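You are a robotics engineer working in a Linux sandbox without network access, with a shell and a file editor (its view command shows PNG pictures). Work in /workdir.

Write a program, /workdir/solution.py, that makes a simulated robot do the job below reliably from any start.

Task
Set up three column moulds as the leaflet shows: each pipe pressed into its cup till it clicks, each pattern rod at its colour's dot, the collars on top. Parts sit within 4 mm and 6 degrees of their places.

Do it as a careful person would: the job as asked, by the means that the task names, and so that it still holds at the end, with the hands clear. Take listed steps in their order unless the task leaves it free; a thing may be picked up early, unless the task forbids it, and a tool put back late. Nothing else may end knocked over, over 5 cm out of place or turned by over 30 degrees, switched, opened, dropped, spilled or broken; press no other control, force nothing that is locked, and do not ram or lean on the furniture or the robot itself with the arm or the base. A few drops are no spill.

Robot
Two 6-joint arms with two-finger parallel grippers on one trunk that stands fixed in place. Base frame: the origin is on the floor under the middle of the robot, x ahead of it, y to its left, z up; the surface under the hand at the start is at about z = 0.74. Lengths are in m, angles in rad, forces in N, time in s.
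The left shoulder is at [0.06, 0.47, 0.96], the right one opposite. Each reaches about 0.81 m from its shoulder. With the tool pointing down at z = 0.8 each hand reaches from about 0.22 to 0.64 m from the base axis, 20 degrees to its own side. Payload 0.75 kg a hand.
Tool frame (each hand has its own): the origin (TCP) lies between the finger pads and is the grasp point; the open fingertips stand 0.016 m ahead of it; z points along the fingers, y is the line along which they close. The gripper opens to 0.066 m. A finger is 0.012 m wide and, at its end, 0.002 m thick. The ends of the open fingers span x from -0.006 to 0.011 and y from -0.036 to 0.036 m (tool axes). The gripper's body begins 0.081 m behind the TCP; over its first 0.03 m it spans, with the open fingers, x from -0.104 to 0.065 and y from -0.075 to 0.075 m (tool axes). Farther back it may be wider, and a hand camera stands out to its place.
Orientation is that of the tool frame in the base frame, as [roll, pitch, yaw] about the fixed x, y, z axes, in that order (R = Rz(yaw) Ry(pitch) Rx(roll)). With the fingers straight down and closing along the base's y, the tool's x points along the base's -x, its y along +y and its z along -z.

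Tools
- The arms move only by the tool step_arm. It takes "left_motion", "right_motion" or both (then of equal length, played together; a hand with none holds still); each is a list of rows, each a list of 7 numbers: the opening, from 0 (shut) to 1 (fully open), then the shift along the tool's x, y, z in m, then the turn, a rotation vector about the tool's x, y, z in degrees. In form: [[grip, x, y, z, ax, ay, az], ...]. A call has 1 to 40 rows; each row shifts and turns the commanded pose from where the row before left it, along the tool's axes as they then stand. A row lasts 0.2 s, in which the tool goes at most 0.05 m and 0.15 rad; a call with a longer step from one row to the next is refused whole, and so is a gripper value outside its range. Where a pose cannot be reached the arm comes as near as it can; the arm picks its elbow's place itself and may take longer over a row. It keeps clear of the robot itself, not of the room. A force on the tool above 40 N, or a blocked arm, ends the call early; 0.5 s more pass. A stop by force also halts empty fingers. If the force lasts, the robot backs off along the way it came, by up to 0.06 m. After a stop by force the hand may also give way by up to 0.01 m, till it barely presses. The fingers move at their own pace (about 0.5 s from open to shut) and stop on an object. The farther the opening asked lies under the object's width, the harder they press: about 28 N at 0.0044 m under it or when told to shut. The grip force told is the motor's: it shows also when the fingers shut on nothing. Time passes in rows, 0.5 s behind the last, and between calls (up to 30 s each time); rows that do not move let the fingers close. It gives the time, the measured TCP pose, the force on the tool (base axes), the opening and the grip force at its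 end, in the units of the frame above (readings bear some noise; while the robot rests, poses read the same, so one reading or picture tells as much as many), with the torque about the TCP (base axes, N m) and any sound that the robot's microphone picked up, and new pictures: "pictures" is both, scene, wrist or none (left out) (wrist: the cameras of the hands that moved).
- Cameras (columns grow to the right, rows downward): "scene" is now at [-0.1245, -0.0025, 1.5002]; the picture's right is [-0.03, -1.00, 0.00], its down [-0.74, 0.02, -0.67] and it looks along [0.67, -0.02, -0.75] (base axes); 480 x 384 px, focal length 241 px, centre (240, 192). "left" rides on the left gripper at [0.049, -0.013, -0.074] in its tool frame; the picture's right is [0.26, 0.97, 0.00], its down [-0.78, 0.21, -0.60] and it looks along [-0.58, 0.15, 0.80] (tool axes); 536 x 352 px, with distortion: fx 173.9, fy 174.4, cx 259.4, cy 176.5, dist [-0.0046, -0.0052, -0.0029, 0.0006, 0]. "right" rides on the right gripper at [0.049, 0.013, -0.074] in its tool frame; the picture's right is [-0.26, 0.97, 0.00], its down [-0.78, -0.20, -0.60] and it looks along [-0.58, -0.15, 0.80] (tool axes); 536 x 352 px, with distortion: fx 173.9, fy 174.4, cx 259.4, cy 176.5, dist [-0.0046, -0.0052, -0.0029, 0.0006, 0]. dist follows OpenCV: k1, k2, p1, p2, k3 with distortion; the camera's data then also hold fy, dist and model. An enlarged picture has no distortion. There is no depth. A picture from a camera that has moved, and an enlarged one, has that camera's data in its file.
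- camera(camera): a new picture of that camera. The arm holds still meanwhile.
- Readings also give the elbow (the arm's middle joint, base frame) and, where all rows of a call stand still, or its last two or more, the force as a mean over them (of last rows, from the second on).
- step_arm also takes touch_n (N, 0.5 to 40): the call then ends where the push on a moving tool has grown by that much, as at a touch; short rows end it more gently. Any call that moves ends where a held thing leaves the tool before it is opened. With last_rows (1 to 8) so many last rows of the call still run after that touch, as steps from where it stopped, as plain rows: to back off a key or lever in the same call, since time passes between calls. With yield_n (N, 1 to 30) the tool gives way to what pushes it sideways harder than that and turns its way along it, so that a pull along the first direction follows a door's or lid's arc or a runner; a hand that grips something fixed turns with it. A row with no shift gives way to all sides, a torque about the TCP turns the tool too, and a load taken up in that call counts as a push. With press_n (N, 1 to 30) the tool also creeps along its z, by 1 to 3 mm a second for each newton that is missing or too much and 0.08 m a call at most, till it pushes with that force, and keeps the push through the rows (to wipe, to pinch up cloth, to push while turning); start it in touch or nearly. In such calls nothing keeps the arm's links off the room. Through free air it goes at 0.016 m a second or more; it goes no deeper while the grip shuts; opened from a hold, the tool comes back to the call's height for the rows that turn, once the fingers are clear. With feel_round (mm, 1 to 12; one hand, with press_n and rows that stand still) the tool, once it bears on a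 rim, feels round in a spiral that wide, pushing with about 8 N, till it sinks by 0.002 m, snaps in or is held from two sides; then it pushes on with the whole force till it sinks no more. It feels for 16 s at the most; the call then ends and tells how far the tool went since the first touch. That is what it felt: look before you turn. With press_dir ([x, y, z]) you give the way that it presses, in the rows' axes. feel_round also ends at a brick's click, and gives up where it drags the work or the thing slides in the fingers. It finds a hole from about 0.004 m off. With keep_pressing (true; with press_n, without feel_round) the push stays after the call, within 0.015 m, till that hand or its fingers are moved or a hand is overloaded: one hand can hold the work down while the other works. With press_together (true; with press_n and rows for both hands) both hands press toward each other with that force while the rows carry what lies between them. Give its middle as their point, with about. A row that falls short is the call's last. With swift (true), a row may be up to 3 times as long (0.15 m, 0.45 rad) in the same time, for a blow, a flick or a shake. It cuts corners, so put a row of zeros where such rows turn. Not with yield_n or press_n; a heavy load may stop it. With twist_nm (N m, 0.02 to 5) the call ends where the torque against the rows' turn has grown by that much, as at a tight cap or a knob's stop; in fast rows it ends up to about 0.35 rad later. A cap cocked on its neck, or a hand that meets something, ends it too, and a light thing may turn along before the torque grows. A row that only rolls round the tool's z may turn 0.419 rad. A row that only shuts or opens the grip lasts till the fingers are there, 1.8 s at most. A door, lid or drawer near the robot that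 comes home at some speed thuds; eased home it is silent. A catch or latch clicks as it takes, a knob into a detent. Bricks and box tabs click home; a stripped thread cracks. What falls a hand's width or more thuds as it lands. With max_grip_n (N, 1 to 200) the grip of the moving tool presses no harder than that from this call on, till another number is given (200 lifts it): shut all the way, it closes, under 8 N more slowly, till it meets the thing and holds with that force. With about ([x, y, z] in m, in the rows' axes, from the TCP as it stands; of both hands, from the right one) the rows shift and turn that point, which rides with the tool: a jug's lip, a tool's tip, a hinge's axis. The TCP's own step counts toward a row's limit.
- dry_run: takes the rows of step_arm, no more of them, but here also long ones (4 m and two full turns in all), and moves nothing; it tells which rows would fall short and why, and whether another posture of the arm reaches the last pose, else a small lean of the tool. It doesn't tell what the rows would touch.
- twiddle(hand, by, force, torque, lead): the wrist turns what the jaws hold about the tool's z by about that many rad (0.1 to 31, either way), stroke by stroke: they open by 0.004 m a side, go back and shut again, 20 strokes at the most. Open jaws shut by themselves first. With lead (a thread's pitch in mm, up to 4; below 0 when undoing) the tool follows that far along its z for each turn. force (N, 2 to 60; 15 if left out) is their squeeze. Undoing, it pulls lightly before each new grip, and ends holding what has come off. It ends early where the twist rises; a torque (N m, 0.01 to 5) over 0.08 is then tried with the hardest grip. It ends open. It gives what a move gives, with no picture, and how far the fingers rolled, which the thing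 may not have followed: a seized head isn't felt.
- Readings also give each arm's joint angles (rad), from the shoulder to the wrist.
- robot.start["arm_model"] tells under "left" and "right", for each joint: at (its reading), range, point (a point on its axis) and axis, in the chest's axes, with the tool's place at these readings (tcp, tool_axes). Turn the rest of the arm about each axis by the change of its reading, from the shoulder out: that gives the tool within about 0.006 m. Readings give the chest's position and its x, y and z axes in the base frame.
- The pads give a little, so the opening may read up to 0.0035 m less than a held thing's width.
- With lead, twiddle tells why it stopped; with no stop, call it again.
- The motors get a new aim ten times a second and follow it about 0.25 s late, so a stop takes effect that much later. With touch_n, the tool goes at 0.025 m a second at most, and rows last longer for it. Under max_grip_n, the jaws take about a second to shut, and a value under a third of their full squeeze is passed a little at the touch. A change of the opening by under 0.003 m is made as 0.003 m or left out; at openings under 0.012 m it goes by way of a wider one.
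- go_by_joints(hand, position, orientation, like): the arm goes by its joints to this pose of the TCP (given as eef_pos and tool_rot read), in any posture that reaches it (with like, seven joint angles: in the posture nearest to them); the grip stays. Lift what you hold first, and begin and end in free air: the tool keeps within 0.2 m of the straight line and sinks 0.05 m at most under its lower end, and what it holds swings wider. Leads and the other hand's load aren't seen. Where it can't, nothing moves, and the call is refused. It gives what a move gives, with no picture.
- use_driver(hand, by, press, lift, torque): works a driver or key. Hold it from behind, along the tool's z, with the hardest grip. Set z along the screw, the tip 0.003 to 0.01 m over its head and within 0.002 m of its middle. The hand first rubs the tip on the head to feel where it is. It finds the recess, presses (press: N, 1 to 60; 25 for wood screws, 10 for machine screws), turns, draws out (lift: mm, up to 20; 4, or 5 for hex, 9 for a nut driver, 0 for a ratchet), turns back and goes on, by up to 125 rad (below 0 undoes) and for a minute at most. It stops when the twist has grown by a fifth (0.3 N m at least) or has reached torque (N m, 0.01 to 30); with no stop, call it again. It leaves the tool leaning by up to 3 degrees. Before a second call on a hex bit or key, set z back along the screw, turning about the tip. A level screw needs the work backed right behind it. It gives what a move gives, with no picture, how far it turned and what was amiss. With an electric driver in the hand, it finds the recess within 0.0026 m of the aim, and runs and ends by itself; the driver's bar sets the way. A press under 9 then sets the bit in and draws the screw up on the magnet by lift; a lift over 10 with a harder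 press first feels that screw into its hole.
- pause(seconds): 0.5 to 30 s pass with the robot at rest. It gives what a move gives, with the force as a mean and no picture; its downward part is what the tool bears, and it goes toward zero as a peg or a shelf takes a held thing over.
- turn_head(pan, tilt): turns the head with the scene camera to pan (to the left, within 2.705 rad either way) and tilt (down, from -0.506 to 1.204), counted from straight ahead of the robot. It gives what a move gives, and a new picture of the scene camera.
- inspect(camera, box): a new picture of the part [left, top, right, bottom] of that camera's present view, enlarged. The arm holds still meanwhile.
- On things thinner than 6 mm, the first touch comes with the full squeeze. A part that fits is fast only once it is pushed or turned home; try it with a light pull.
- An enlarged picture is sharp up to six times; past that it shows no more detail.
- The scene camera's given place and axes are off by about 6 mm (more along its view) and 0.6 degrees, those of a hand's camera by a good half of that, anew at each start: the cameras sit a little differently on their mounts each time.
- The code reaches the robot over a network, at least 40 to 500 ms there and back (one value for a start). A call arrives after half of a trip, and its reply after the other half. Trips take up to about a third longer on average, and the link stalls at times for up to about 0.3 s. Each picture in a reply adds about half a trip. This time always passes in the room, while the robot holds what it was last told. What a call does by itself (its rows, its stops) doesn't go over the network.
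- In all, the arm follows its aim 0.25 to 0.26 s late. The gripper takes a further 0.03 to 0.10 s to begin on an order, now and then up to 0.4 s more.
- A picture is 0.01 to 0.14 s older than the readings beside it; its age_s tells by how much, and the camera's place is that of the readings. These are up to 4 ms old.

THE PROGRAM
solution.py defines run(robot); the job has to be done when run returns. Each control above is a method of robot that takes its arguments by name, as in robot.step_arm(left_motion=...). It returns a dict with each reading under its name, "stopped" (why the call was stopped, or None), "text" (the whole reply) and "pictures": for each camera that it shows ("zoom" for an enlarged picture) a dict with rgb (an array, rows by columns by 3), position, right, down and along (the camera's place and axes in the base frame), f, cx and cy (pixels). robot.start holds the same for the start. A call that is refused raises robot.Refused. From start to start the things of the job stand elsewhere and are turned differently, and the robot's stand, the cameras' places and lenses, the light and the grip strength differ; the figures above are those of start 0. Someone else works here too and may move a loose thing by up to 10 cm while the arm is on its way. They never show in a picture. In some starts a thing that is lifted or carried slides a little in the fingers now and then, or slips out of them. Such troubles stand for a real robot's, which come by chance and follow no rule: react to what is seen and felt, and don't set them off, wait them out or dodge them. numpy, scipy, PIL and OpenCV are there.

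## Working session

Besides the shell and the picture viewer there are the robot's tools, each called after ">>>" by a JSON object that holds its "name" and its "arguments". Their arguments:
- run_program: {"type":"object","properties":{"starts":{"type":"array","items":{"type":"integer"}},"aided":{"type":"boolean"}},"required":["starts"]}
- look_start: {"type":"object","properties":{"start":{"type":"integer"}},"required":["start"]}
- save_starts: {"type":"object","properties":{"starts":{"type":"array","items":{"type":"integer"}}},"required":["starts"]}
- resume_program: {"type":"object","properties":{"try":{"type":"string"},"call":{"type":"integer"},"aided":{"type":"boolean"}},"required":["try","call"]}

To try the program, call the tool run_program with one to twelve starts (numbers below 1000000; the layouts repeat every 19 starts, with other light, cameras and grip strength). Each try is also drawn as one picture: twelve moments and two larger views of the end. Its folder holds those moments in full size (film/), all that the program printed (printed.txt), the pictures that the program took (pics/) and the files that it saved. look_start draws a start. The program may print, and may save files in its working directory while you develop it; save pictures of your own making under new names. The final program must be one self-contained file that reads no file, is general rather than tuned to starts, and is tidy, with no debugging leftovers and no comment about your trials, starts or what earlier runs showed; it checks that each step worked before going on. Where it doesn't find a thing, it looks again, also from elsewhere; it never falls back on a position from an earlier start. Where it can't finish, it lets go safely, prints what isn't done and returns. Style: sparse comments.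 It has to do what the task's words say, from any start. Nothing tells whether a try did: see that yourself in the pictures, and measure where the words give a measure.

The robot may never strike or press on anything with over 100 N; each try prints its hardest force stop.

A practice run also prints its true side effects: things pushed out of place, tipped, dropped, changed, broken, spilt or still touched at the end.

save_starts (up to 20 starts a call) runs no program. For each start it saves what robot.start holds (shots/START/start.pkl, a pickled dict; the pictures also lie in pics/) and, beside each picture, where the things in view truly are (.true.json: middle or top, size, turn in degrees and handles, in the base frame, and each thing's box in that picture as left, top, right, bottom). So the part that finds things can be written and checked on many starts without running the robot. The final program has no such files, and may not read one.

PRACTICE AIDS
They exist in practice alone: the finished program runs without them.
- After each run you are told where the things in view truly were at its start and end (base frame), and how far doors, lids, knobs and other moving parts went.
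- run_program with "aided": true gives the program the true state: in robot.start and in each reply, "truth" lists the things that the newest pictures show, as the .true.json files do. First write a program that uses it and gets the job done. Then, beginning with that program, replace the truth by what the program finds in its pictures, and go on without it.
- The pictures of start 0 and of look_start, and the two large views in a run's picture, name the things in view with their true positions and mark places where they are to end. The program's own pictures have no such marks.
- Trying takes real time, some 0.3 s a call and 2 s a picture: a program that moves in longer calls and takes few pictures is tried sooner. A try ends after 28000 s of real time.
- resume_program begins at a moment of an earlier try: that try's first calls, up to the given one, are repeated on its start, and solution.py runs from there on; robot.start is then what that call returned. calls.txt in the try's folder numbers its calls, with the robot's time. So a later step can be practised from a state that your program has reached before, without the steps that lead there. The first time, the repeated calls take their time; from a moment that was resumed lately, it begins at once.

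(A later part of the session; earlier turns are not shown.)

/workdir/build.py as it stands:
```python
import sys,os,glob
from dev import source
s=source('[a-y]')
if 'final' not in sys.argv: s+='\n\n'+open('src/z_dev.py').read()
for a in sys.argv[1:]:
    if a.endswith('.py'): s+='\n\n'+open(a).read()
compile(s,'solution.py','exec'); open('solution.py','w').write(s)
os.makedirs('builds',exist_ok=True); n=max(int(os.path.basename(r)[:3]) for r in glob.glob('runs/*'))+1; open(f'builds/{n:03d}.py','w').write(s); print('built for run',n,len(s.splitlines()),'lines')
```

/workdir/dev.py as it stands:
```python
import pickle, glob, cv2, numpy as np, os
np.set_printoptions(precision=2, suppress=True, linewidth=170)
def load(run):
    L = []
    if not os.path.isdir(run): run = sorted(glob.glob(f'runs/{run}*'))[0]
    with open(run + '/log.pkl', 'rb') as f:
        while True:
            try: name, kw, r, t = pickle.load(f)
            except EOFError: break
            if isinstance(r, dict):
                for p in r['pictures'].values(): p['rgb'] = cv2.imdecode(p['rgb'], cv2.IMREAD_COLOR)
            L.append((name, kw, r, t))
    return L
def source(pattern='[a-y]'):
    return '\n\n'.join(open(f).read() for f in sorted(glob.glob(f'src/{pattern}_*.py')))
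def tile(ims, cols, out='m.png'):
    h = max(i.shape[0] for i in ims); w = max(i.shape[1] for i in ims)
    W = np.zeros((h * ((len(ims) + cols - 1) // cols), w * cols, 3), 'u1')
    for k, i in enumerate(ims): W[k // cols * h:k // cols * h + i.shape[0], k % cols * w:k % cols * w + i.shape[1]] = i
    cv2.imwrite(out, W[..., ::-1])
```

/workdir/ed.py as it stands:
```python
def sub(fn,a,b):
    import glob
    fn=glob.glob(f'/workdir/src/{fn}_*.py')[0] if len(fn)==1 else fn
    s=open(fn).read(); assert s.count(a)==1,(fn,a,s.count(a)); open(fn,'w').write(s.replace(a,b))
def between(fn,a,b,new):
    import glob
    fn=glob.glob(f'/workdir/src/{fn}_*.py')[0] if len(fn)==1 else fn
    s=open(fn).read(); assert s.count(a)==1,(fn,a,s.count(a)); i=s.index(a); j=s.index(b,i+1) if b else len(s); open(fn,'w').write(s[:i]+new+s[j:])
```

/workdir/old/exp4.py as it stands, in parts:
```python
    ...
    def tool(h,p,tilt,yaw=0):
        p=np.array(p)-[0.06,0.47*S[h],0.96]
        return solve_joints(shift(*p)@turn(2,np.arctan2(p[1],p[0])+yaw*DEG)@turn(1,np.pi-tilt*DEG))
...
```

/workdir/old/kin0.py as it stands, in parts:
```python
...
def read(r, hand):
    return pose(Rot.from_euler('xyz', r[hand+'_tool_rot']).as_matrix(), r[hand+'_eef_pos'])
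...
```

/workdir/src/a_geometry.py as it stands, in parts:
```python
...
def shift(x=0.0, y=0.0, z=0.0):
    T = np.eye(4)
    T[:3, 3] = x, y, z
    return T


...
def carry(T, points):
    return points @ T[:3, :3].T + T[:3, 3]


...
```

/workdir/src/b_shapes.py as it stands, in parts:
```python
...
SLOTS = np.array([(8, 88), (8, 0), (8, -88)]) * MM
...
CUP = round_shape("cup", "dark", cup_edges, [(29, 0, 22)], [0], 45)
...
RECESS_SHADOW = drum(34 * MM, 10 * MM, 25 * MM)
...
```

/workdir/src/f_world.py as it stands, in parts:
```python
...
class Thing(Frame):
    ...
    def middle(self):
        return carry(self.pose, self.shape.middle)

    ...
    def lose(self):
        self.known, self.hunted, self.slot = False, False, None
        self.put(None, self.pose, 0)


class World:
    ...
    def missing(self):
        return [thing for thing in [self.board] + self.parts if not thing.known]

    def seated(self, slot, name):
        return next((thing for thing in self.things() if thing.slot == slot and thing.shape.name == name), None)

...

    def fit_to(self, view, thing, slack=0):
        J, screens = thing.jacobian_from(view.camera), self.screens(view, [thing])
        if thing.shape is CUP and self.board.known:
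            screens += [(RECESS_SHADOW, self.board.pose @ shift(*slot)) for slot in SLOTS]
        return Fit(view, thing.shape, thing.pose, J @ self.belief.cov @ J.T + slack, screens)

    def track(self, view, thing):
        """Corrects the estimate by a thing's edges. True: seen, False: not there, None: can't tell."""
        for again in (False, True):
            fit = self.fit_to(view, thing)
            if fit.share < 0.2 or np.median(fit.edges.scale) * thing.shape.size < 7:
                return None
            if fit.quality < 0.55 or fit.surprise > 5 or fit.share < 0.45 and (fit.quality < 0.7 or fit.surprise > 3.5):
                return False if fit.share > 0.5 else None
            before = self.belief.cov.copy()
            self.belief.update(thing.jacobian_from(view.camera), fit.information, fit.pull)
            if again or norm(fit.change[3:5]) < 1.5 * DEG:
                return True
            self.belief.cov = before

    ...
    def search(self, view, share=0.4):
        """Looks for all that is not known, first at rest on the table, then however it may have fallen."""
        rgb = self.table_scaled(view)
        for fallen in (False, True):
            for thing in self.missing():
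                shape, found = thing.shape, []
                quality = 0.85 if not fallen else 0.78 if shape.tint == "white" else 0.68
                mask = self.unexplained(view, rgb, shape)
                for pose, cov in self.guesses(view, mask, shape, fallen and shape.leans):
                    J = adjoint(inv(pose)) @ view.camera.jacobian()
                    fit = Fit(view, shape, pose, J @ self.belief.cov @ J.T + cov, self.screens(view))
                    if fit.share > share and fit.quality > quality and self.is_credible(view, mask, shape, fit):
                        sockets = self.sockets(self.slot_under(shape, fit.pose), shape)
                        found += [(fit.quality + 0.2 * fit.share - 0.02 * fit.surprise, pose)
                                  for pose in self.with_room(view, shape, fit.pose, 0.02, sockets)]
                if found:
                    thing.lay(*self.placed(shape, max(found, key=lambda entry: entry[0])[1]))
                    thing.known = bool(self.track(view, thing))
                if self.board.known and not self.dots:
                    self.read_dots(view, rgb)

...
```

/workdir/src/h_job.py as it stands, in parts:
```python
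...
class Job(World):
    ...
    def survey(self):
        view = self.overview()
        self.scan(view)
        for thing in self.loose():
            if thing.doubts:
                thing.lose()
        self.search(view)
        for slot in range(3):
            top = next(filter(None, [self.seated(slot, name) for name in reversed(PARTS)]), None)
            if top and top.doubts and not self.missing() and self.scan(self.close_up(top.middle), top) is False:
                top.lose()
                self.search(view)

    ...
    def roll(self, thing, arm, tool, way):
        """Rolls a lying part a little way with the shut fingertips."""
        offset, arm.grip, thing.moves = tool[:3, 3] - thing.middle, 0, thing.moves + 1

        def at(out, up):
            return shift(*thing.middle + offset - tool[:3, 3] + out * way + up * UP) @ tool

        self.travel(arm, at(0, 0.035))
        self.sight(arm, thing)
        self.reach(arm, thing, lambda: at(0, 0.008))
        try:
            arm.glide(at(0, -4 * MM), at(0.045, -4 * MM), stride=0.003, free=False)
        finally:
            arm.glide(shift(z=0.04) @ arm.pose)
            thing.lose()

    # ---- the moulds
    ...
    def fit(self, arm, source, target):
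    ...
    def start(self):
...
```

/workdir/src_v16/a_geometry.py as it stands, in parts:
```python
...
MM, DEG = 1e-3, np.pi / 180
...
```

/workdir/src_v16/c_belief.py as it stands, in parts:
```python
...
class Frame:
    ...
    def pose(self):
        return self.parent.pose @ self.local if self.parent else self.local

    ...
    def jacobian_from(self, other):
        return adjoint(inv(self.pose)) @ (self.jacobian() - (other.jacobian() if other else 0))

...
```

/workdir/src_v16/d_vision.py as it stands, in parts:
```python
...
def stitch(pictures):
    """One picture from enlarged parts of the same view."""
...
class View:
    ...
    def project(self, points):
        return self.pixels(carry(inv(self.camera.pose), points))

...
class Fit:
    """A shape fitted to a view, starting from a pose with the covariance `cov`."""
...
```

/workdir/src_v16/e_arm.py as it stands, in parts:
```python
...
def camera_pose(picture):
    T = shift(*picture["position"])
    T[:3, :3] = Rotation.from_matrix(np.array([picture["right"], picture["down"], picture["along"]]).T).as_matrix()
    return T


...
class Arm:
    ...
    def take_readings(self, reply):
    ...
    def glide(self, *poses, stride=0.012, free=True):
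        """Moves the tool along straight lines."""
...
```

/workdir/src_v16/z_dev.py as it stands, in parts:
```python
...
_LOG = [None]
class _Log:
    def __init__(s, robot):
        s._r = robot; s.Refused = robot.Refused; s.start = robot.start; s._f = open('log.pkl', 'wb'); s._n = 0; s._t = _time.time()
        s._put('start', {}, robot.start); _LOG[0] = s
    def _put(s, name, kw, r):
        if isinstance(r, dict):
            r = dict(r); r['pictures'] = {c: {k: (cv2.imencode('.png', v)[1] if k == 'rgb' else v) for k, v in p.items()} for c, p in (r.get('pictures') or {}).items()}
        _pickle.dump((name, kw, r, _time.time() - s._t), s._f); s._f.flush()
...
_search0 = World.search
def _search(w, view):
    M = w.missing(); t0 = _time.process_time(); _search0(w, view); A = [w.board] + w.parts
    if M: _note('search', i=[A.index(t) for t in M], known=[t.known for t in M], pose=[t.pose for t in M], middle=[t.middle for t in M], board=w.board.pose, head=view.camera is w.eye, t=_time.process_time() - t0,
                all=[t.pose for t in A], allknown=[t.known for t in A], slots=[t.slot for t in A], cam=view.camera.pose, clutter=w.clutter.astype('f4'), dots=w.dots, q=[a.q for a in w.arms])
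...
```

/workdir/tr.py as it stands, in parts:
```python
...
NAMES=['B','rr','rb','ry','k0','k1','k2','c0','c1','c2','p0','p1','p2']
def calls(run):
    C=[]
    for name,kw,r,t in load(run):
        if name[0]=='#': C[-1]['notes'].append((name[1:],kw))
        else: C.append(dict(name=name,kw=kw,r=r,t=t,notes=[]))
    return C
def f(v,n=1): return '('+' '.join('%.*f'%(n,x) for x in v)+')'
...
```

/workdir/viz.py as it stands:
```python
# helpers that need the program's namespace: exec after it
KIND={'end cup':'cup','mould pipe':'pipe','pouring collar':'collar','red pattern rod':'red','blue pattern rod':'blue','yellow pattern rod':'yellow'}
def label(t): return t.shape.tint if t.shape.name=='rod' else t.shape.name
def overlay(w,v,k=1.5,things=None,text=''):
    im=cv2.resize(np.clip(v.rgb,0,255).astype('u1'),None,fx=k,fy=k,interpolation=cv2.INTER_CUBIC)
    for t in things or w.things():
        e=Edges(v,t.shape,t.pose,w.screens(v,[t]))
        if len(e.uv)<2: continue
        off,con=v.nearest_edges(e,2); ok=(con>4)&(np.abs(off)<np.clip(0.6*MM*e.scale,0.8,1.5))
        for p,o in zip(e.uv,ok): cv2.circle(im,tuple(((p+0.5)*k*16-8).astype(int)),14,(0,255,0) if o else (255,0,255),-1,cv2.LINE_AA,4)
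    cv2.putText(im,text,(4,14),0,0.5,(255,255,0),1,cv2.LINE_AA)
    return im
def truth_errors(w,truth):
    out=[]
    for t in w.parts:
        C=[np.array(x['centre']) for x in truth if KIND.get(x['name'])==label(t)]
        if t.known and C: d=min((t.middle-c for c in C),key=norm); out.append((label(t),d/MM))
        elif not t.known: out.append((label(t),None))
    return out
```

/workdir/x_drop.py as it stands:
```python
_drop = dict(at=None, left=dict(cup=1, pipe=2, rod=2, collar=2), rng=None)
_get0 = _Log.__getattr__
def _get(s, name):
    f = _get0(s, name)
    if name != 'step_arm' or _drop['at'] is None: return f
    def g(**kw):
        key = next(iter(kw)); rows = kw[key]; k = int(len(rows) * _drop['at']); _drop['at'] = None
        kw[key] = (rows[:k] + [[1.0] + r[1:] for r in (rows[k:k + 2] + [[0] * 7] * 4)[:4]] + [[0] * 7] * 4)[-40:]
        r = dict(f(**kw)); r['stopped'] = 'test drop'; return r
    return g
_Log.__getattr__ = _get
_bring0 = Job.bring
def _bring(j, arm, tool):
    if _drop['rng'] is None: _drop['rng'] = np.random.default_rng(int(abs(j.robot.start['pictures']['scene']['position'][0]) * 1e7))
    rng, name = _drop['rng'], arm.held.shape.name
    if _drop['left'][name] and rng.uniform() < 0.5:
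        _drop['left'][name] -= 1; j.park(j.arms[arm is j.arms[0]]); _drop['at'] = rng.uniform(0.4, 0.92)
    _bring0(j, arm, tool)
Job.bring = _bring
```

```bash
cd /workdir; python3 - <<'E'
from ed import *
sub('h','''            arm.glide(shift(z=0.04) @ arm.pose)
            thing.lose()
''','''            thing.lose()
            arm.glide(shift(z=0.04) @ arm.pose)
''')
sub('z','''        s._put('start', {}, robot.start); _LOG[0] = s''','''        if len(robot.start.get('pictures') or {}) < 3:
            s.start = dict(robot.pause(seconds=0.5)); s.start['pictures'] = {c: robot.camera(camera=c)['pictures'][c] for c in ('scene', 'left', 'right')}
        s._put('start', {}, s.start); _LOG[0] = s''')
open('src/z_dev.py','a').write('''_roll0 = Job.roll
def _roll(j, thing, arm, tool, way):
    print('roll', arm.name, thing.middle.round(3), way.round(2), tool[:3, 2].round(2)); _roll0(j, thing, arm, tool, way)
Job.roll = _roll
''')
open('x_stop.py','w').write('''_adv0 = Job.advance
def _adv(j):
    return False if j.board.known and all(j.seated(s, 'pipe') for s in range(3)) else _adv0(j)
Job.advance = _adv
''')
E
python3 build.py x_stop.py; sed -n '150,200p' runs/016_start18/calls.txt | cut -c1-70 | awk 'NR%3==0'; python3 rp.py 016_start18 -a | head -4 | cut -c1-400
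```

```text
built for run 17 1695 lines
152 273.3 s camera
155 284.1 s step_arm
158 291.6 s inspect
161 292.7 s inspect
164 310.6 s step_arm
167 330.1 s step_arm
170 332.5 s camera
173 336.4 s step_arm
176 347.2 s step_arm
179 349.4 s step_arm
182 352.4 s step_arm
185 354.6 s step_arm
188 357.7 s step_arm
191 359.8 s step_arm
194 362.9 s step_arm
197 365.1 s step_arm
200 367.3 s step_arm
== 016_start18 567 22 c2 r t20 h17 c0>S1; 
  35 [test drop]; 44 c2 no; 46 c2 no(h); 48 c2(h) (-81 61 12) 21° (true 23° dz-9 d10); 48 c2 l t29 h17 c0>S1; 72 c1 l t9 h17 c0>S0; 95 c0 l t40 h17 c1>T0; 115 c0 r t0 h17 c0>S2; 142 p1 l t29 h55 c0>S1; 
  154 [test drop]; 163 p1 no; 165 p1(h) (-304 16 24) 89° (true 90° dz0 d5); 165 p2 l t50 h40 c0>S1; 221 p0 l t50 h40 c1>S0; 250 rb r t29 h127 c0>S1; 
  262 [test drop]; 271 rb no; 271 p1 no; 273 rb(h) (138 -48 14) 95° (true 90° dz-7 d128); 273 p1(h) (-306 16 24) 89° (true 90° dz0 d6); 273 rb r t135 h40 c2>T96; 
```

>>> {"name": "resume_program", "arguments": {"try": "016_start18", "call": 165, "aided": true}}

```text
start 18: the program ran to its end; ended at 383 s after 32 calls; force stops 0; side effects: column pipe is still touched; picture: runs/017_start18/film.png
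truly, at the start (base frame, m): end cup middle [0.291, 0.01, 0.751], turned 31.0 degrees; red pattern rod middle [0.486, -0.227, 0.81], turned 16.0 degrees; pouring collar middle [0.318, -0.247, 0.754], turned -89.0 degrees; end cup middle [0.403, 0.082, 0.751], turned -87.0 degrees; blue pattern rod middle [0.573, -0.21, 0.81], turned -64.0 degrees; pouring collar middle [0.551, -0.328, 0.754], turned -95.0 degrees; end cup middle [0.639, 0.072, 0.751], turned -162.0 degrees; yellow pattern rod middle [0.386, -0.159, 0.81], turned -164.0 degrees; pouring collar middle [0.66, -0.244, 0.754], turned -98.0 degrees; mould pipe middle [0.359, 0.223, 0.765], turned -73.0 degrees; mould pipe middle [0.535, 0.308, 0.79], turned -73.0 degrees; mould pipe middle [0.705, 0.267, 0.765], turned 63.0 degrees; rose lip balm middle [0.372, -0.454, 0.776], turned -90.0 degrees; honey lip balm middle [0.418, -0.454, 0.776], turned -40.0 degrees; mint lip balm middle [0.464, -0.454, 0.776], turned 10.0 degrees
truly, at the end (base frame, m): end cup middle [0.519, 0.068, 0.763], turned 133.0 degrees; red pattern rod middle [0.486, -0.227, 0.81], turned 16.0 degrees; pouring collar middle [0.318, -0.247, 0.754], turned -89.0 degrees; end cup middle [0.518, -0.02, 0.763], turned 42.0 degrees; blue pattern rod middle [0.573, -0.21, 0.81], turned -64.0 degrees; pouring collar middle [0.551, -0.328, 0.754], turned -95.0 degrees; end cup middle [0.517, -0.108, 0.763], turned 117.0 degrees; yellow pattern rod middle [0.386, -0.159, 0.81], turned -164.0 degrees; pouring collar middle [0.66, -0.244, 0.754], turned -98.0 degrees; mould pipe middle [0.359, 0.223, 0.765], turned -73.0 degrees; mould pipe middle [0.204, -0.004, 0.765], turned 8.0 degrees; mould pipe middle [0.705, 0.267, 0.765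], turned 63.0 degrees; column leaflet middle [0.824, -0.049, 0.873], turned -90.0 degrees; brass letter holder middle [0.453, 0.55, 0.76], turned -90.0 degrees; letter m middle [0.562, 0.592, 0.759], turned -90.0 degrees; letter l middle [0.562, 0.634, 0.759], turned -90.0 degrees
ted(s, 'pipe') for s in range(3)) else _adv0(j)
                                                                                      ~~~~~^^^
  File "solution.py", line 1560, in advance
    if method(*step):
       ~~~~~~^^^^^^^
  File "solution.py", line 1530, in attempt
    self.carry_out(*move)
    ~~~~~~~~~~~~~~^^^^^^^
  File "solution.py", line 1683, in _carry
    try: _carry0(j, thing, arm, hold, source, target)
         ~~~~~~~^^^^^^^^^^^^^^^^^^^^^^^^^^^^^^^^^^^^^
  File "solution.py", line 1515, in carry_out
    self.pick(arm, thing, source, hold)
    ~~~~~~~~~^^^^^^^^^^^^^^^^^^^^^^^^^^
  File "solution.py", line 1338, in pick
    self.sight(arm, thing)
    ~~~~~~~~~~^^^^^^^^^^^^
  File "solution.py", line 1318, in sight
    self.search(self.hand_view(arm), share=0.7)
    ~~~~~~~~~~~^^^^^^^^^^^^^^^^^^^^^^^^^^^^^^^^
TypeError: _search() got an unexpected keyword argument 'share'
```

```bash
cd /workdir; python3 - <<'E'
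from ed import *
sub('z','''def _search(w, view):
    M = w.missing(); t0 = _time.process_time(); _search0(w, view);''','''def _search(w, view, **kw):
    M = w.missing(); t0 = _time.process_time(); _search0(w, view, **kw);''')
E
python3 - <<'E'
import os,sys; os.chdir('/workdir'); sys.argv=['x']; sys.path.insert(0,'.')
from tr import *
C=calls('017_start18')
for n,c in enumerate(C):
    for m,k in c['notes']:
        if m=='search': print(n,[(NAMES[i],kn,f(mid/MM,0),round(T[2,2],2)) for i,kn,mid,T in zip(k['i'],k['known'],k['middle'],k['pose'])])
        if m=='move': print(n,'move',NAMES[k['i']],k['arm'],k['slot'])
print(len(C))
E
python3 tr.py 017_start18 24 40 | cut -c1-200
```

```text
10 [('B', True, '(506 -26 759)', np.float64(1.0)), ('rr', True, '(482 -233 810)', np.float64(1.0)), ('rb', True, '(570 -216 810)', np.float64(1.0)), ('ry', True, '(383 -165 810)', np.float64(1.0)), ('k0', True, '(546 -335 754)', np.float64(1.0)), ('k1', True, '(314 -253 754)', np.float64(1.0)), ('k2', True, '(655 -251 754)', np.float64(1.0)), ('c0', True, '(500 60 772)', np.float64(0.9)), ('c1', True, '(493 -26 784)', np.float64(0.91)), ('c2', True, '(496 -110 780)', np.float64(0.91)), ('p0', True, '(703 260 765)', np.float64(0.0)), ('p1', True, '(357 218 765)', np.float64(-0.0)), ('p2', False, '(-0 -0 50)', np.float64(1.0))]
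12 [('p2', True, '(201 -8 765)', np.float64(-0.0))]
24 move c1 right 1
29
24    c B+ | 
25 r rows12 op66.0 F(-2 -4 1) pick>travel move(155.5 157.0 -142.3) miss(-1.4 0.1 -0.8)
26    c B+ c1X | k0+ q0.91 s0.65 !0.5 (33.6 -308.9 -0.6) tilt(0.1 -0.0)
27    i B+ c0X | ry+ q1.00 s0.25 !0.3 (-130.9 -139.8 -0.0) tilt(0.2 -0.0)
```

```bash
cd /workdir; python3 - <<'E'
from ed import *
between('f','    def fit_to(self, view, thing, slack=0):','    def track(','''    def fit_shape(self, view, shape, pose, cov, but=()):
        screens = self.screens(view, but)
        if shape is CUP and self.board.known:
            screens += [(RECESS_SHADOW, self.board.pose @ shift(*slot)) for slot in SLOTS]
        return Fit(view, shape, pose, cov, screens)

    def fit_to(self, view, thing, slack=0):
        J = thing.jacobian_from(view.camera)
        return self.fit_shape(view, thing.shape, thing.pose, J @ self.belief.cov @ J.T + slack, [thing])

''')
sub('f','fit = Fit(view, shape, pose, J @ self.belief.cov @ J.T + cov, self.screens(view))','fit = self.fit_shape(view, shape, pose, J @ self.belief.cov @ J.T + cov)')
E
cat > t_res.py <<'E'
"""t_res.py RUN : repeat the first survey of a log"""
from tr import *
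import types,time
exec(source('[a-g]')); exec(open('viz.py').read())
C=calls(sys.argv[1]); w=World(types.SimpleNamespace(start=C[0]['r'])); w.head.local=camera_pose(C[1]['r']['pictures']['scene'])
n=[n for n,c in enumerate(C) if any(m=='search' for m,k in c['notes'])][0]; m=n
while C[m-1]['name']=='inspect': m-=1
for a in w.arms: a.take_readings(C[m-1]['r'])
v=View(stitch([C[j]['r']['pictures']['zoom'] for j in range(m,n+1)]),w.eye); w.clutter=np.zeros((1,3))
cred=World.is_credible
def ic(w,view,mask,shape,fit):
    r=cred(w,view,mask,shape,fit)
    if shape is CUP: print('%s %d° q%.2f s%.2f !%.1f %s'%(f(carry(inv(w.board.pose)@fit.pose,shape.middle)/MM,0),np.degrees(np.arccos(np.clip(fit.pose[2,2],-1,1))),fit.quality,fit.share,fit.surprise,r))
    return r
World.is_credible=ic
w.search(v)
for t in w.parts[6:9]: print(t.known,carry(inv(w.board.pose),t.middle)/MM,t.pose[2,2])
im=overlay(w,v,3,w.parts[6:9],''); c=(v.project(w.board.middle[None])[0]*3).astype(int); tile([im[c[1]-200:c[1]+200,c[0]-400:c[0]+400]],1)
E
OMP_NUM_THREADS=1 python3 t_res.py 017_start18
```

```text
(10 88 21) 0° q0.98 s0.60 !0.3 True
(9 -0 22) 0° q0.97 s0.60 !0.2 True
(8 -89 22) 0° q0.98 s0.60 !0.2 True
(10 88 21) 0° q0.98 s0.60 !0.3 True
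(9 -0 22) 0° q0.97 s0.60 !0.2 True
(9 -0 22) 0° q0.97 s0.60 !0.2 True
True [  8.19 -88.64  22.13] 0.9999691875452185
True [10.48 87.8  21.14] 0.999993796568623
True [ 9.29 -0.42 21.75] 0.9999864719443156
```

```bash
cd /workdir; python3 build.py x_stop.py
```

```text
built for run 18 1699 lines
```

>>> {"name": "resume_program", "arguments": {"try": "016_start18", "call": 165, "aided": true}}

```text
start 18: the program ran to its end; ended at 675 s after 205 calls; force stops 0; side effects: none; picture: runs/018_start18/film.png
truly, at the start (base frame, m): end cup middle [0.291, 0.01, 0.751], turned 31.0 degrees; red pattern rod middle [0.486, -0.227, 0.81], turned 16.0 degrees; pouring collar middle [0.318, -0.247, 0.754], turned -89.0 degrees; end cup middle [0.403, 0.082, 0.751], turned -87.0 degrees; blue pattern rod middle [0.573, -0.21, 0.81], turned -64.0 degrees; pouring collar middle [0.551, -0.328, 0.754], turned -95.0 degrees; end cup middle [0.639, 0.072, 0.751], turned -162.0 degrees; yellow pattern rod middle [0.386, -0.159, 0.81], turned -164.0 degrees; pouring collar middle [0.66, -0.244, 0.754], turned -98.0 degrees; mould pipe middle [0.359, 0.223, 0.765], turned -73.0 degrees; mould pipe middle [0.535, 0.308, 0.79], turned -73.0 degrees; mould pipe middle [0.705, 0.267, 0.765], turned 63.0 degrees; rose lip balm middle [0.372, -0.454, 0.776], turned -90.0 degrees; honey lip balm middle [0.418, -0.454, 0.776], turned -40.0 degrees; mint lip balm middle [0.464, -0.454, 0.776], turned 10.0 degrees
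truly, at the end (base frame, m): 
roll left [ 0.201 -0.008  0.765] [ 0.99  0.14 -0.  ] [-0.64  0.   -0.77]
not done: the rod of mould 1 from the left is not in place
not done: the rod of mould 2 from the left is not in place
not done: the rod of mould 3 from the left is not in place
not done: the collar of mould 1 from the left is not in place
not done: the collar of mould 2 from the left is not in place
not done: the collar of mould 3 from the left is not in place
```

```bash
cd /workdir; python3 rp.py 018_start18 -a | cut -c1-600; python3 tr.py 018_start18 | grep -n -B1 -A1 "roll>" | cut -c1-190
```

```text
== 018_start18 202 12 p2(h) (-305 17 26) 90° (true 90° dz0 d6); 24 c2 r t20 h17 c0>S1; 36 c1 l t9 h17 c0>S0; 51 c0 r t9 h17 c0>S2; 64 p1 l t50 h40 c0>S1; 97 p0 l t50 h40 c1>S0; 150 p2 (-283 18 25) 89°; 150 p2 r t70 h85 c2>T0; 172 p2 r t9 h85 c0>S2
124-134    i B+ | p1+ q1.00 s0.67 !0.1 (1.1 -0.2 15.5) tilt(0.1 0.0)
125:135 l rows15 op0.0 F(-0 0 1) roll>travel move(-319.2 -70.6 -62.8) miss(-3.1 -1.7 -2.6)
126-136    c  | 
--
130-140    c  | 
131:141 l rows21 op0.0 F(-3 4 1) roll>glide move(45.8 5.4 -11.5) miss(0.9 0.5 -2.0)
132:142 l rows5 op0.0 F(-0 -0 -1) roll>glide move(-0.1 -0.1 40.0) miss(0.1 -0.2 -0.2)
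133-143 l rows40 op0.0 F(2 0 0)
```

View /workdir/runs/018_start18/film.png

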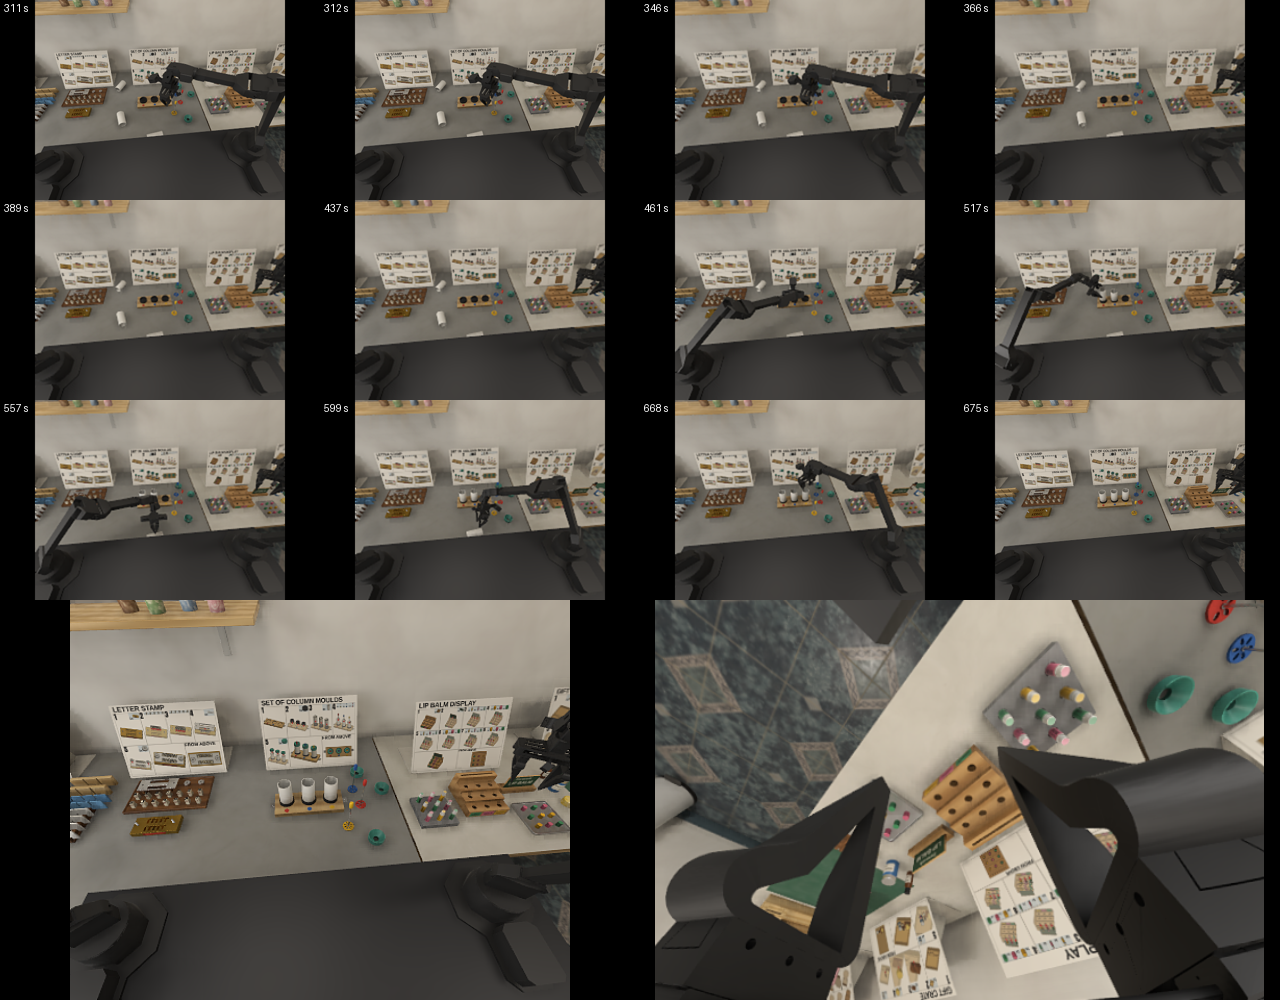

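```bash
cd /workdir
cat > ok.py <<'E'
"""ok.py RUN.. : last true places of the parts, from the log"""
from tr import *
def truth(c):
    r=c['r']; T=r.get('truth') if isinstance(r,dict) else None
    return (T['things'] if isinstance(T,dict) else T) or []
for run in [r for a in sys.argv[1:] for r in sorted(glob.glob(f'runs/{a}*'))]:
    C=calls(run); S={}
    for c in C[-16:]:
        for t in truth(c):
            if any(k in t['name'] for k in('end cup','mould pipe','pouring collar','pattern rod')): S[t['name'],tuple(np.round(np.array(t['centre'])*100))]=t
    print(run[5:],'; '.join('%s %s %s'%(t['name'].split()[0 if 'rod' in t['name'] else 1][:3],f(np.array(t['centre'])/MM,0),t.get('tilt')) for t in sorted(S.values(),key=lambda t:(round(t['centre'][1]/0.044),t['centre'][2]))))
E
python3 ok.py 018; python3 build.py x_drop.py
```

```text
018_start18 
built for run 19 1714 lines
```

>>> {"name": "run_program", "arguments": {"starts": [20,21,23,24], "aided": true}}

```text
start 20: the program ran to its end; ended at 1090 s after 753 calls; force stops 0; side effects: none; picture: runs/019_start20/film.png
truly, at the start (base frame, m): end cup middle [0.323, 0.077, 0.751], turned -49.0 degrees; red pattern rod middle [0.619, -0.063, 0.81], turned -68.0 degrees; pouring collar middle [0.332, -0.283, 0.754], turned -129.0 degrees; end cup middle [0.483, 0.207, 0.751], turned -110.0 degrees; blue pattern rod middle [0.601, -0.198, 0.81], turned -39.0 degrees; pouring collar middle [0.571, -0.292, 0.754], turned -72.0 degrees; end cup middle [0.599, 0.161, 0.751], turned 177.0 degrees; yellow pattern rod middle [0.399, -0.187, 0.81], turned -58.0 degrees; pouring collar middle [0.741, -0.283, 0.754], turned -8.0 degrees; mould pipe middle [0.298, 0.253, 0.765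], turned -156.0 degrees; mould pipe middle [0.446, 0.325, 0.765], turned -23.0 degrees; mould pipe middle [0.619, 0.328, 0.765], turned 80.0 degrees; letter t middle [0.562, 0.424, 0.759], turned -90.0 degrees; letter r middle [0.562, 0.466, 0.759], turned -90.0 degrees; letter e middle [0.606, 0.424, 0.759], turned -90.0 degrees; letter e middle [0.606, 0.466, 0.759], turned -90.0 degrees
truly, at the end (base frame, m): end cup middle [0.518, -0.019, 0.763], turned -106.0 degrees; red pattern rod middle [0.518, 0.068, 0.827], turned -78.0 degrees; pouring collar middle [0.518, 0.068, 0.861], turned -91.0 degrees; end cup middle [0.519, 0.068, 0.763], turned -135.0 degrees; pouring collar middle [0.518, -0.019, 0.861], turned -70.0 degrees; end cup middle [0.518, -0.108, 0.763], turned 107.0 degrees; yellow pattern rod middle [0.519, -0.108, 0.827], turned -162.0 degrees; pouring collar middle [0.518, -0.108, 0.861], turned 47.0 degrees; mould pipe middle [0.518, -0.108, 0.807], turned -110.0 degrees; mould pipe middle [0.519, 0.068, 0.807], turned 40.0 degrees; mould pipe middle [0.518, -0.019, 0.807], turned -134.0 degrees; mint lip balm middle [0.372, -0.546, 0.776], turned -40.0 degrees; honey lip balm middle [0.372, -0.5, 0.776], turned -90.0 degrees; rose lip balm middle [0.418, -0.546, 0.776], turned -40.0 degrees; rose lip balm middle [0.372, -0.454, 0.776], turned -90.0 degrees; mint lip balm middle [0.418, -0.5, 0.776], turned -90.0 degrees
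setback: test drop
setback: a cup is not where it was
setback: test drop
setback: test drop
setback: a pipe is stuck
setback: stopped in row 6 (left hand): the held thing left the tool
setback: stopped in row 11 (right hand): the held thing left the tool
setback: test drop
setback: test drop
setback: stopped in row 12 (right hand): the held thing left the tool
setback: test drop
setback: the fingers missed a collar
setback: test drop

start 21: the program ran to its end; ended at 1309 s after 1321 calls; force stops 0; side effects: none; picture: runs/019_start21/film.png
truly, at the start (base frame, m): end cup middle [0.394, 0.005, 0.751], turned 88.0 degrees; red pattern rod middle [0.395, -0.215, 0.81], turned 166.0 degrees; pouring collar middle [0.415, -0.41, 0.754], turned -118.0 degrees; end cup middle [0.452, 0.086, 0.751], turned -97.0 degrees; blue pattern rod middle [0.564, -0.276, 0.81], turned -98.0 degrees; pouring collar middle [0.55, -0.414, 0.754], turned 125.0 degrees; end cup middle [0.608, 0.051, 0.751], turned -117.0 degrees; yellow pattern rod middle [0.299, -0.225, 0.81], turned -180.0 degrees; pouring collar middle [0.727, -0.374, 0.754], turned 139.0 degrees; mould pipe middle [0.322, 0.17, 0.765], turned -10.0 degrees; mould pipe middle [0.43, 0.21, 0.765], turned -109.0 degrees; mould pipe middle [0.637, 0.203, 0.765], turned 132.0 degrees; letter t middle [0.562, 0.324, 0.759], turned -90.0 degrees; letter r middle [0.562, 0.366, 0.759], turned -90.0 degrees; letter e middle [0.606, 0.324, 0.759], turned -90.0 degrees; brass letter holder middle [0.453, 0.45, 0.76], turned -90.0 degrees
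truly, at the end (base frame, m): end cup middle [0.518, -0.032, 0.763], turned 119.0 degrees; red pattern rod middle [0.395, -0.215, 0.81], turned 166.0 degrees; pouring collar middle [0.415, -0.41, 0.754], turned -118.0 degrees; end cup middle [0.518, -0.12, 0.763], turned -67.0 degrees; blue pattern rod middle [0.564, -0.276, 0.81], turned -98.0 degrees; pouring collar middle [0.55, -0.414, 0.754], turned 125.0 degrees; end cup middle [0.518, -0.208, 0.763], turned -63.0 degrees; yellow pattern rod middle [0.299, -0.225, 0.81], turned -180.0 degrees; pouring collar middle [0.727, -0.374, 0.754], turned 139.0 degrees; mould pipe middle [0.58, 0.144, 0.765], turned -149.0 degrees; mould pipe middle [0.43, 0.21, 0.765], turned -109.0 degrees; mould pipe middle [0.369, 0.025, 0.79], turned 62.0 degrees; honey lip balm middle [0.372, -0.6, 0.776], turned -90.0 degrees; rose lip balm middle [0.372, -0.554, 0.776], turned -90.0 degrees; mint lip balm middle [0.372, -0.646, 0.776], turned -40.0 degrees; mint lip balm middle [0.418, -0.6, 0.776], turned -90.0 degrees
setback: test drop
setback: test drop
setback: a pipe did not go in
setback: test drop
setback: stopped in row 5 (right hand): the held thing left the tool
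setback: a pipe did not go in
setback: a pipe did not go in
setback: a pipe did not go in
setback: a pipe did not go in
setback: a pipe did not go in
setback: a pipe did not go in
setback: a pipe did not go in
setback: a pipe did not go in
setback: a pipe did not go in
setback: a pipe did not go in
setback: a pipe did not go in
setback: a pipe did not go in
setback: a pipe did not go in
setback: a pipe did not go in
setback: a pipe did not go in
setback: a pipe did not go in
not done: the pipe of mould 1 from the left is not in place
not done: the pipe of mould 2 from the left is not in place
not done: the pipe of mould 3 from the left is not in place
not done: the rod of mould 1 from the left is not in place
not done: the rod of mould 2 from the left is not in place
not done: the rod of mould 3 from the left is not in place
not done: the collar of mould 1 from the left is not in place
not done: the collar of mould 2 from the left is not in place
not done: the collar of mould 3 from the left is not in place

start 23: the program ran to its end; ended at 984 s after 549 calls; force stops 0; side effects: none; picture: runs/019_start23/film.png
truly, at the start (base frame, m): end cup middle [0.299, 0.076, 0.751], turned -65.0 degrees; red pattern rod middle [0.56, -0.197, 0.81], turned 0.0 degrees; pouring collar middle [0.361, -0.291, 0.754], turned -72.0 degrees; end cup middle [0.539, 0.173, 0.751], turned 124.0 degrees; blue pattern rod middle [0.634, -0.076, 0.81], turned 128.0 degrees; pouring collar middle [0.487, -0.257, 0.754], turned -104.0 degrees; end cup middle [0.685, 0.201, 0.751], turned -58.0 degrees; yellow pattern rod middle [0.433, -0.123, 0.81], turned -75.0 degrees; pouring collar middle [0.602, -0.272, 0.754], turned 25.0 degrees; mould pipe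 middle [0.428, 0.256, 0.765], turned -46.0 degrees; mould pipe middle [0.552, 0.258, 0.79], turned -91.0 degrees; mould pipe middle [0.58, 0.348, 0.765], turned -112.0 degrees; letter t middle [0.562, 0.424, 0.759], turned -90.0 degrees; letter r middle [0.562, 0.466, 0.759], turned -90.0 degrees; brass letter holder middle [0.453, 0.55, 0.76], turned -90.0 degrees; letter r middle [0.562, 0.508, 0.759], turned -90.0 degrees
truly, at the end (base frame, m): end cup middle [0.519, -0.019, 0.763], turned -90.0 degrees; red pattern rod middle [0.519, 0.067, 0.827], turned -86.0 degrees; pouring collar middle [0.362, -0.291, 0.754], turned -72.0 degrees; end cup middle [0.519, 0.067, 0.763], turned 45.0 degrees; blue pattern rod middle [0.52, -0.019, 0.827], turned -73.0 degrees; pouring collar middle [0.487, -0.257, 0.754], turned -104.0 degrees; end cup middle [0.519, -0.107, 0.763], turned -47.0 degrees; yellow pattern rod middle [0.52, -0.107, 0.827], turned -76.0 degrees; pouring collar middle [0.679, -0.099, 0.754], turned 140.0 degrees; mould pipe middle [0.519, 0.067, 0.807], turned -119.0 degrees; mould pipe middle [0.519, -0.019, 0.807], turned -152.0 degrees; mould pipe middle [0.519, -0.107, 0.807], turned 107.0 degrees; column leaflet middle [0.809, -0.066, 0.873], turned -90.0 degrees; brass letter holder middle [0.453, 0.55, 0.76], turned -90.0 degrees; mint lip balm middle [0.464, -0.454, 0.776], turned 10.0 degrees; letter m middle [0.562, 0.592, 0.759], turned -90.0 degrees
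setback: test drop
setback: test drop
setback: stopped in row 23 (left hand): the held thing left the tool
setback: test drop
setback: test drop
setback: test drop
setback: test drop
setback: a collar is not where it was
 "solution.py", line 865, in search
    for pose, cov in self.guesses(view, mask, shape, fallen and shape.leans):
                     ~~~~~~~~~~~~^^^^^^^^^^^^^^^^^^^^^^^^^^^^^^^^^^^^^^^^^^^
  File "solution.py", line 896, in guesses
    for spot in candidates(view, shape, sum(shape.rests, shape.leans if fallen else []), mask, WORKSPACE):
                ~~~~~~~~~~^^^^^^^^^^^^^^^^^^^^^^^^^^^^^^^^^^^^^^^^^^^^^^^^^^^^^^^^^^^^^^^^^^^^^^^^^^^^^^^
  File "solution.py", line 570, in candidates
    likely = (sample(mask, rim - band) > sample(mask, rim + band)).mean(1) > 0.3
              ~~~~~~^^^^^^^^^^^^^^^^^^
  File "solution.py", line 411, in sample
    values = cv2.remap(image, uv.reshape(len(uv), -1, 2).astype(np.float32, copy=False), None, method)
cv2.error: OpenCV(4.12.0) /io/opencv/modules/imgproc/src/imgwarp.cpp:1703: error: (-215:Assertion failed) !_map1.empty() in function 'remap'

start 24: the program ran to its end; ended at 908 s after 608 calls; force stops 0; side effects: none; picture: runs/019_start24/film.png
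truly, at the start (base frame, m): end cup middle [0.292, -0.107, 0.751], turned 146.0 degrees; red pattern rod middle [0.546, -0.411, 0.81], turned 18.0 degrees; pouring collar middle [0.294, -0.436, 0.754], turned -56.0 degrees; end cup middle [0.453, 0.054, 0.751], turned -167.0 degrees; blue pattern rod middle [0.617, -0.332, 0.81], turned 2.0 degrees; pouring collar middle [0.538, -0.497, 0.754], turned 3.0 degrees; end cup middle [0.56, -0.018, 0.751], turned -109.0 degrees; yellow pattern rod middle [0.381, -0.378, 0.81], turned 11.0 degrees; pouring collar middle [0.686, -0.457, 0.754], turned -103.0 degrees; mould pipe middle [0.368, 0.115, 0.765], turned -176.0 degrees; mould pipe middle [0.452, 0.167, 0.765], turned -170.0 degrees; mould pipe middle [0.65, 0.11, 0.765], turned 166.0 degrees; brass letter holder middle [0.453, 0.35, 0.76], turned -90.0 degrees; letter t middle [0.562, 0.224, 0.759], turned -90.0 degrees
truly, at the end (base frame, m): pouring collar middle [0.517, -0.308, 0.861], turned -145.0 degrees; end cup middle [0.517, -0.308, 0.763], turned 50.0 degrees; blue pattern rod middle [0.52, -0.22, 0.827], turned 18.0 degrees; pouring collar middle [0.518, -0.132, 0.861], turned 43.0 degrees; end cup middle [0.519, -0.22, 0.763], turned -12.0 degrees; yellow pattern rod middle [0.516, -0.309, 0.827], turned 11.0 degrees; pouring collar middle [0.519, -0.221, 0.861], turned -58.0 degrees; mould pipe middle [0.518, -0.131, 0.807], turned -126.0 degrees; mould pipe middle [0.519, -0.22, 0.807], turned 33.0 degrees; mould pipe middle [0.517, -0.308, 0.807], turned 36.0 degrees; rose lip balm middle [0.372, -0.654, 0.776], turned -90.0 degrees; honey lip balm middle [0.372, -0.7, 0.776], turned -90.0 degrees; honey lip balm middle [0.418, -0.654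, 0.776], turned -40.0 degrees; mint lip balm middle [0.418, -0.7, 0.776], turned -90.0 degrees; mint lip balm middle [0.372, -0.746, 0.776], turned -40.0 degrees; mint lip balm middle [0.464, -0.654, 0.776], turned 10.0 degrees
setback: a cup is not where it was
setback: test drop
setback: stopped in row 4 (right hand): the held thing left the tool
setback: test drop
setback: test drop
setback: test drop
setback: the fingers missed a rod
setback: test drop
setback: test drop
```

```bash
cd /workdir; python3 rp.py 019 | cut -c1-330 | head -60
```

```text
== 019_start20 754 
  35 [test drop]; 44 c2 (-52 39 32) 39° (true 0° dz1 d10); 44 c2 l t29 h17 c1>S1; 48 c2(h) (-51 38 31) 3° (true 0° dz-0 d9); 
  48 [a cup is not where it was]; 48 c2 r t20 h17 c1>S1; 
  154 [test drop]; 163 p1 (-89 193 25) 89° (true 90° dz0 d9); 163 p1 l t59 h40 c1>S1; 
  176 [test drop]; 185 p0 (84 294 24) 89° (true 90° dz0 d10); 185 p1 (118 378 24) 89° (true 90° dz0 d10); 185 p1 l t70 h40 c2>S1; 
  240 [a pipe is stuck]; 254 p2 l t9 h40 c0>S0; 
  303 [row 6 (left hand): SLIP]; 312 p0 (16 300 24) 90° (true 90° dz0 d9); 312 p0 l t80 h85 c1>T0; 333 p0 r t9 h85 c0>S2; 
  347 [row 11 (right hand): SLIP]; 356 p0 (-163 9 49) 0° (true 0° dz0 d9); 356 p0 r t9 h85 c0>S2; 
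  395 [test drop]; 404 rb (138 -115 14) 96° (true 96° dz1 d11); 404 rb r t105 h40 c2>T96; 
  419 [test drop]; 428 rb (-165 43 14) 96° (true 96° dz1 d7); 428 rb l t59 h127 c1>S1; 
  504 [row 12 (right hand): SLIP]; 513 ry (-24 -299 14) 96° (true 96° dz1 d12); 513 ry r t-59 h70 c1>T0; 535 ry r t20 h127 c0>S2; 
  583 [test drop]; 592 k0 (63 -164 25) 89° (true 0° dz12 d18); 592 k0 r t-89 h17 c2>T90; 
  603 [the fingers missed a collar]; 610 k0 (89 -147 13) 0° (true 0° dz-0 d12); 610 k0 r t29 h19 c3>S1; 
  621 [test drop]; 630 k0 (176 115 13) 0° (true 0° dz-0 d12); 630 k0 l t50 h19 c4>S1
== 019_start21 1322 
  35 [test drop]; 44 c2 no; 46 c2(h) (-104 102 11) 0° (true 180° dz-0 d1); 46 c2 r t20 h17 c0>S0; 
  154 [test drop]; 163 p0 (71 264 24) 89°; 163 p1 (121 329 27) 91°; 163 p1 l t59 h40 c1>S0; 
  211 [a pipe did not go in]; 225 p1 r t20 h85 c0>S0; 
  237 [test drop]; 246 p1 (-172 75 24) 90° (true 90° dz0 d1); 246 p1 r t59 h40 c1>S0; 
  257 [row 5 (right hand): SLIP]; 266 p1 (-195 99 24) 90° (true 90° dz0 d1); 266 p1 r t59 h40 c1>S0; 
  314 [a pipe did not go in]; 329 p1 r t20 h85 c0>S0; 
  383 [a pipe did not go in]; 397 p1 r t20 h85 c0>S0; 
  445 [a pipe did not go in]; 459 p1 r t20 h85 c0>S0; 
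  516 [a pipe did not go in]; 530 p1 r t20 h85 c0>S0; 
  581 [a pipe did not go in]; 595 p1 r t20 h85 c0>S0; 
  646 [a pipe did not go in]; 660 p1 r t20 h85 c0>S0; 
  711 [a pipe did not go in]; 725 p1 r t20 h85 c0>S0; 
  773 [a pipe did not go in]; 787 p1 r t20 h85 c0>S0; 
  841 [a pipe did not go in]; 855 p1 r t20 h85 c0>S0; 
  903 [a pipe did not go in]; 917 p1 r t20 h85 c0>S0; 
  970 [a pipe did not go in]; 984 p1 r t20 h85 c0>S0; 
  1034 [a pipe did not go in]; 1048 p1 r t20 h85 c0>S0; 
  1102 [a pipe did not go in]; 1116 p1 r t20 h85 c0>S0; 
  1176 [a pipe did not go in]; 1190 p1 r t20 h85 c0>S0; 
  1244 [a pipe did not go in]; 1258 p1 r t20 h85 c0>S0; 
  1306 [a pipe did not go in]
== 019_start23 550 
  59 [test drop]; 68 c0 (16 128 27) 0° (true 0° dz-3 d22); 68 c0 l t9 h17 c2>S0; 
  188 [test drop]; 197 p0 (-45 287 25) 90° (true 90° dz0 d18); 197 p0 l t50 h40 c1>S0; 
  238 [row 23 (left hand): SLIP]; 247 p2 (-105 261 24) 89° (true 90° dz0 d18); 247 p2 l t50 h85 c0>T0; 
  258 [test drop]; 267 p2 (-74 203 24) 90° (true 90° dz0 d19); 267 p2 l t59 h50 c1>T0; 287 p2 r t9 h85 c0>S2; 
  331 [test drop]; 340 rb (17 -41 21) 87° (true 87° dz-3 d20); 340 rr r t9 h127 c0>T0; 
  353 [test drop]; 362 rr (-84 -274 14) 96° (true 96° dz1 d18); 362 rr r t-75 h127 c2>T0; 385 rr l t29 h127 c0>S0; 
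  518 [test drop]; 527 k0 (170 -79 13) 179° (true 180° dz-0 d19); 527 k0 r t-135 h17 c4>T90; 534 k0 no(h); 
  534 [a collar is not where it was]; 541 k0 (170 -79 13) 179° (true 180° dz-0 d19); 541 k0 r t-135 h17 c4>T90
== 019_start24 609 13 c2(h) (-55 275 11) 0° (true 0° dz-0 d12); 29 c0(h) (-159 36 11) 0° (true 0° dz-0 d12); 
  29 [a cup is not where it was]; 29 c0 r t0 h17 c0>S0; 
  68 [test drop]; 77 c1 no; 79 c1 no(h); 81 c1 no(h); 83 c1 no(h); 85 c1(h) (23 105 40) 0° (true 0° dz-4 d13); 85 c1 r t9 h17 c1>S1; 
  143 [row 4 (right hand): SLIP]; 152 p1 (-143 339 25) 89° (true 90° dz0 d13); 152 p1 r t50 h40 c1>S0; 
  163 [test drop]; 172 p1 (-206 382 24) 90° (true 90° dz0 d12); 172 p1 r t50 h40 c1>S0; 
  220 [test drop]; 249 p2 (-140 280 49) 0° (true 0° dz0 d13); 249 p2 r t9 h40 c0>S1; 
  342 [test drop]; 351 rr (113 -52 10) 95°; 351 rr r t-89 h40 c4>T96; 
  359 [the fingers missed a rod]; 366 rr (110 -52 12) 96°; 366 rr r t-104 h70 c3>T96; 
  379 [test drop]; 388 rr (-174 113 14) 96°; 388 rr r t-59 h70 c1>T0; 408 rr r t20 h127 c0>S0; 
  538 [test drop]; 547 k1 (176 -232 14) 0° (true 0° dz-0 d13); 547 k1 r t20 h19 c0>S1
```

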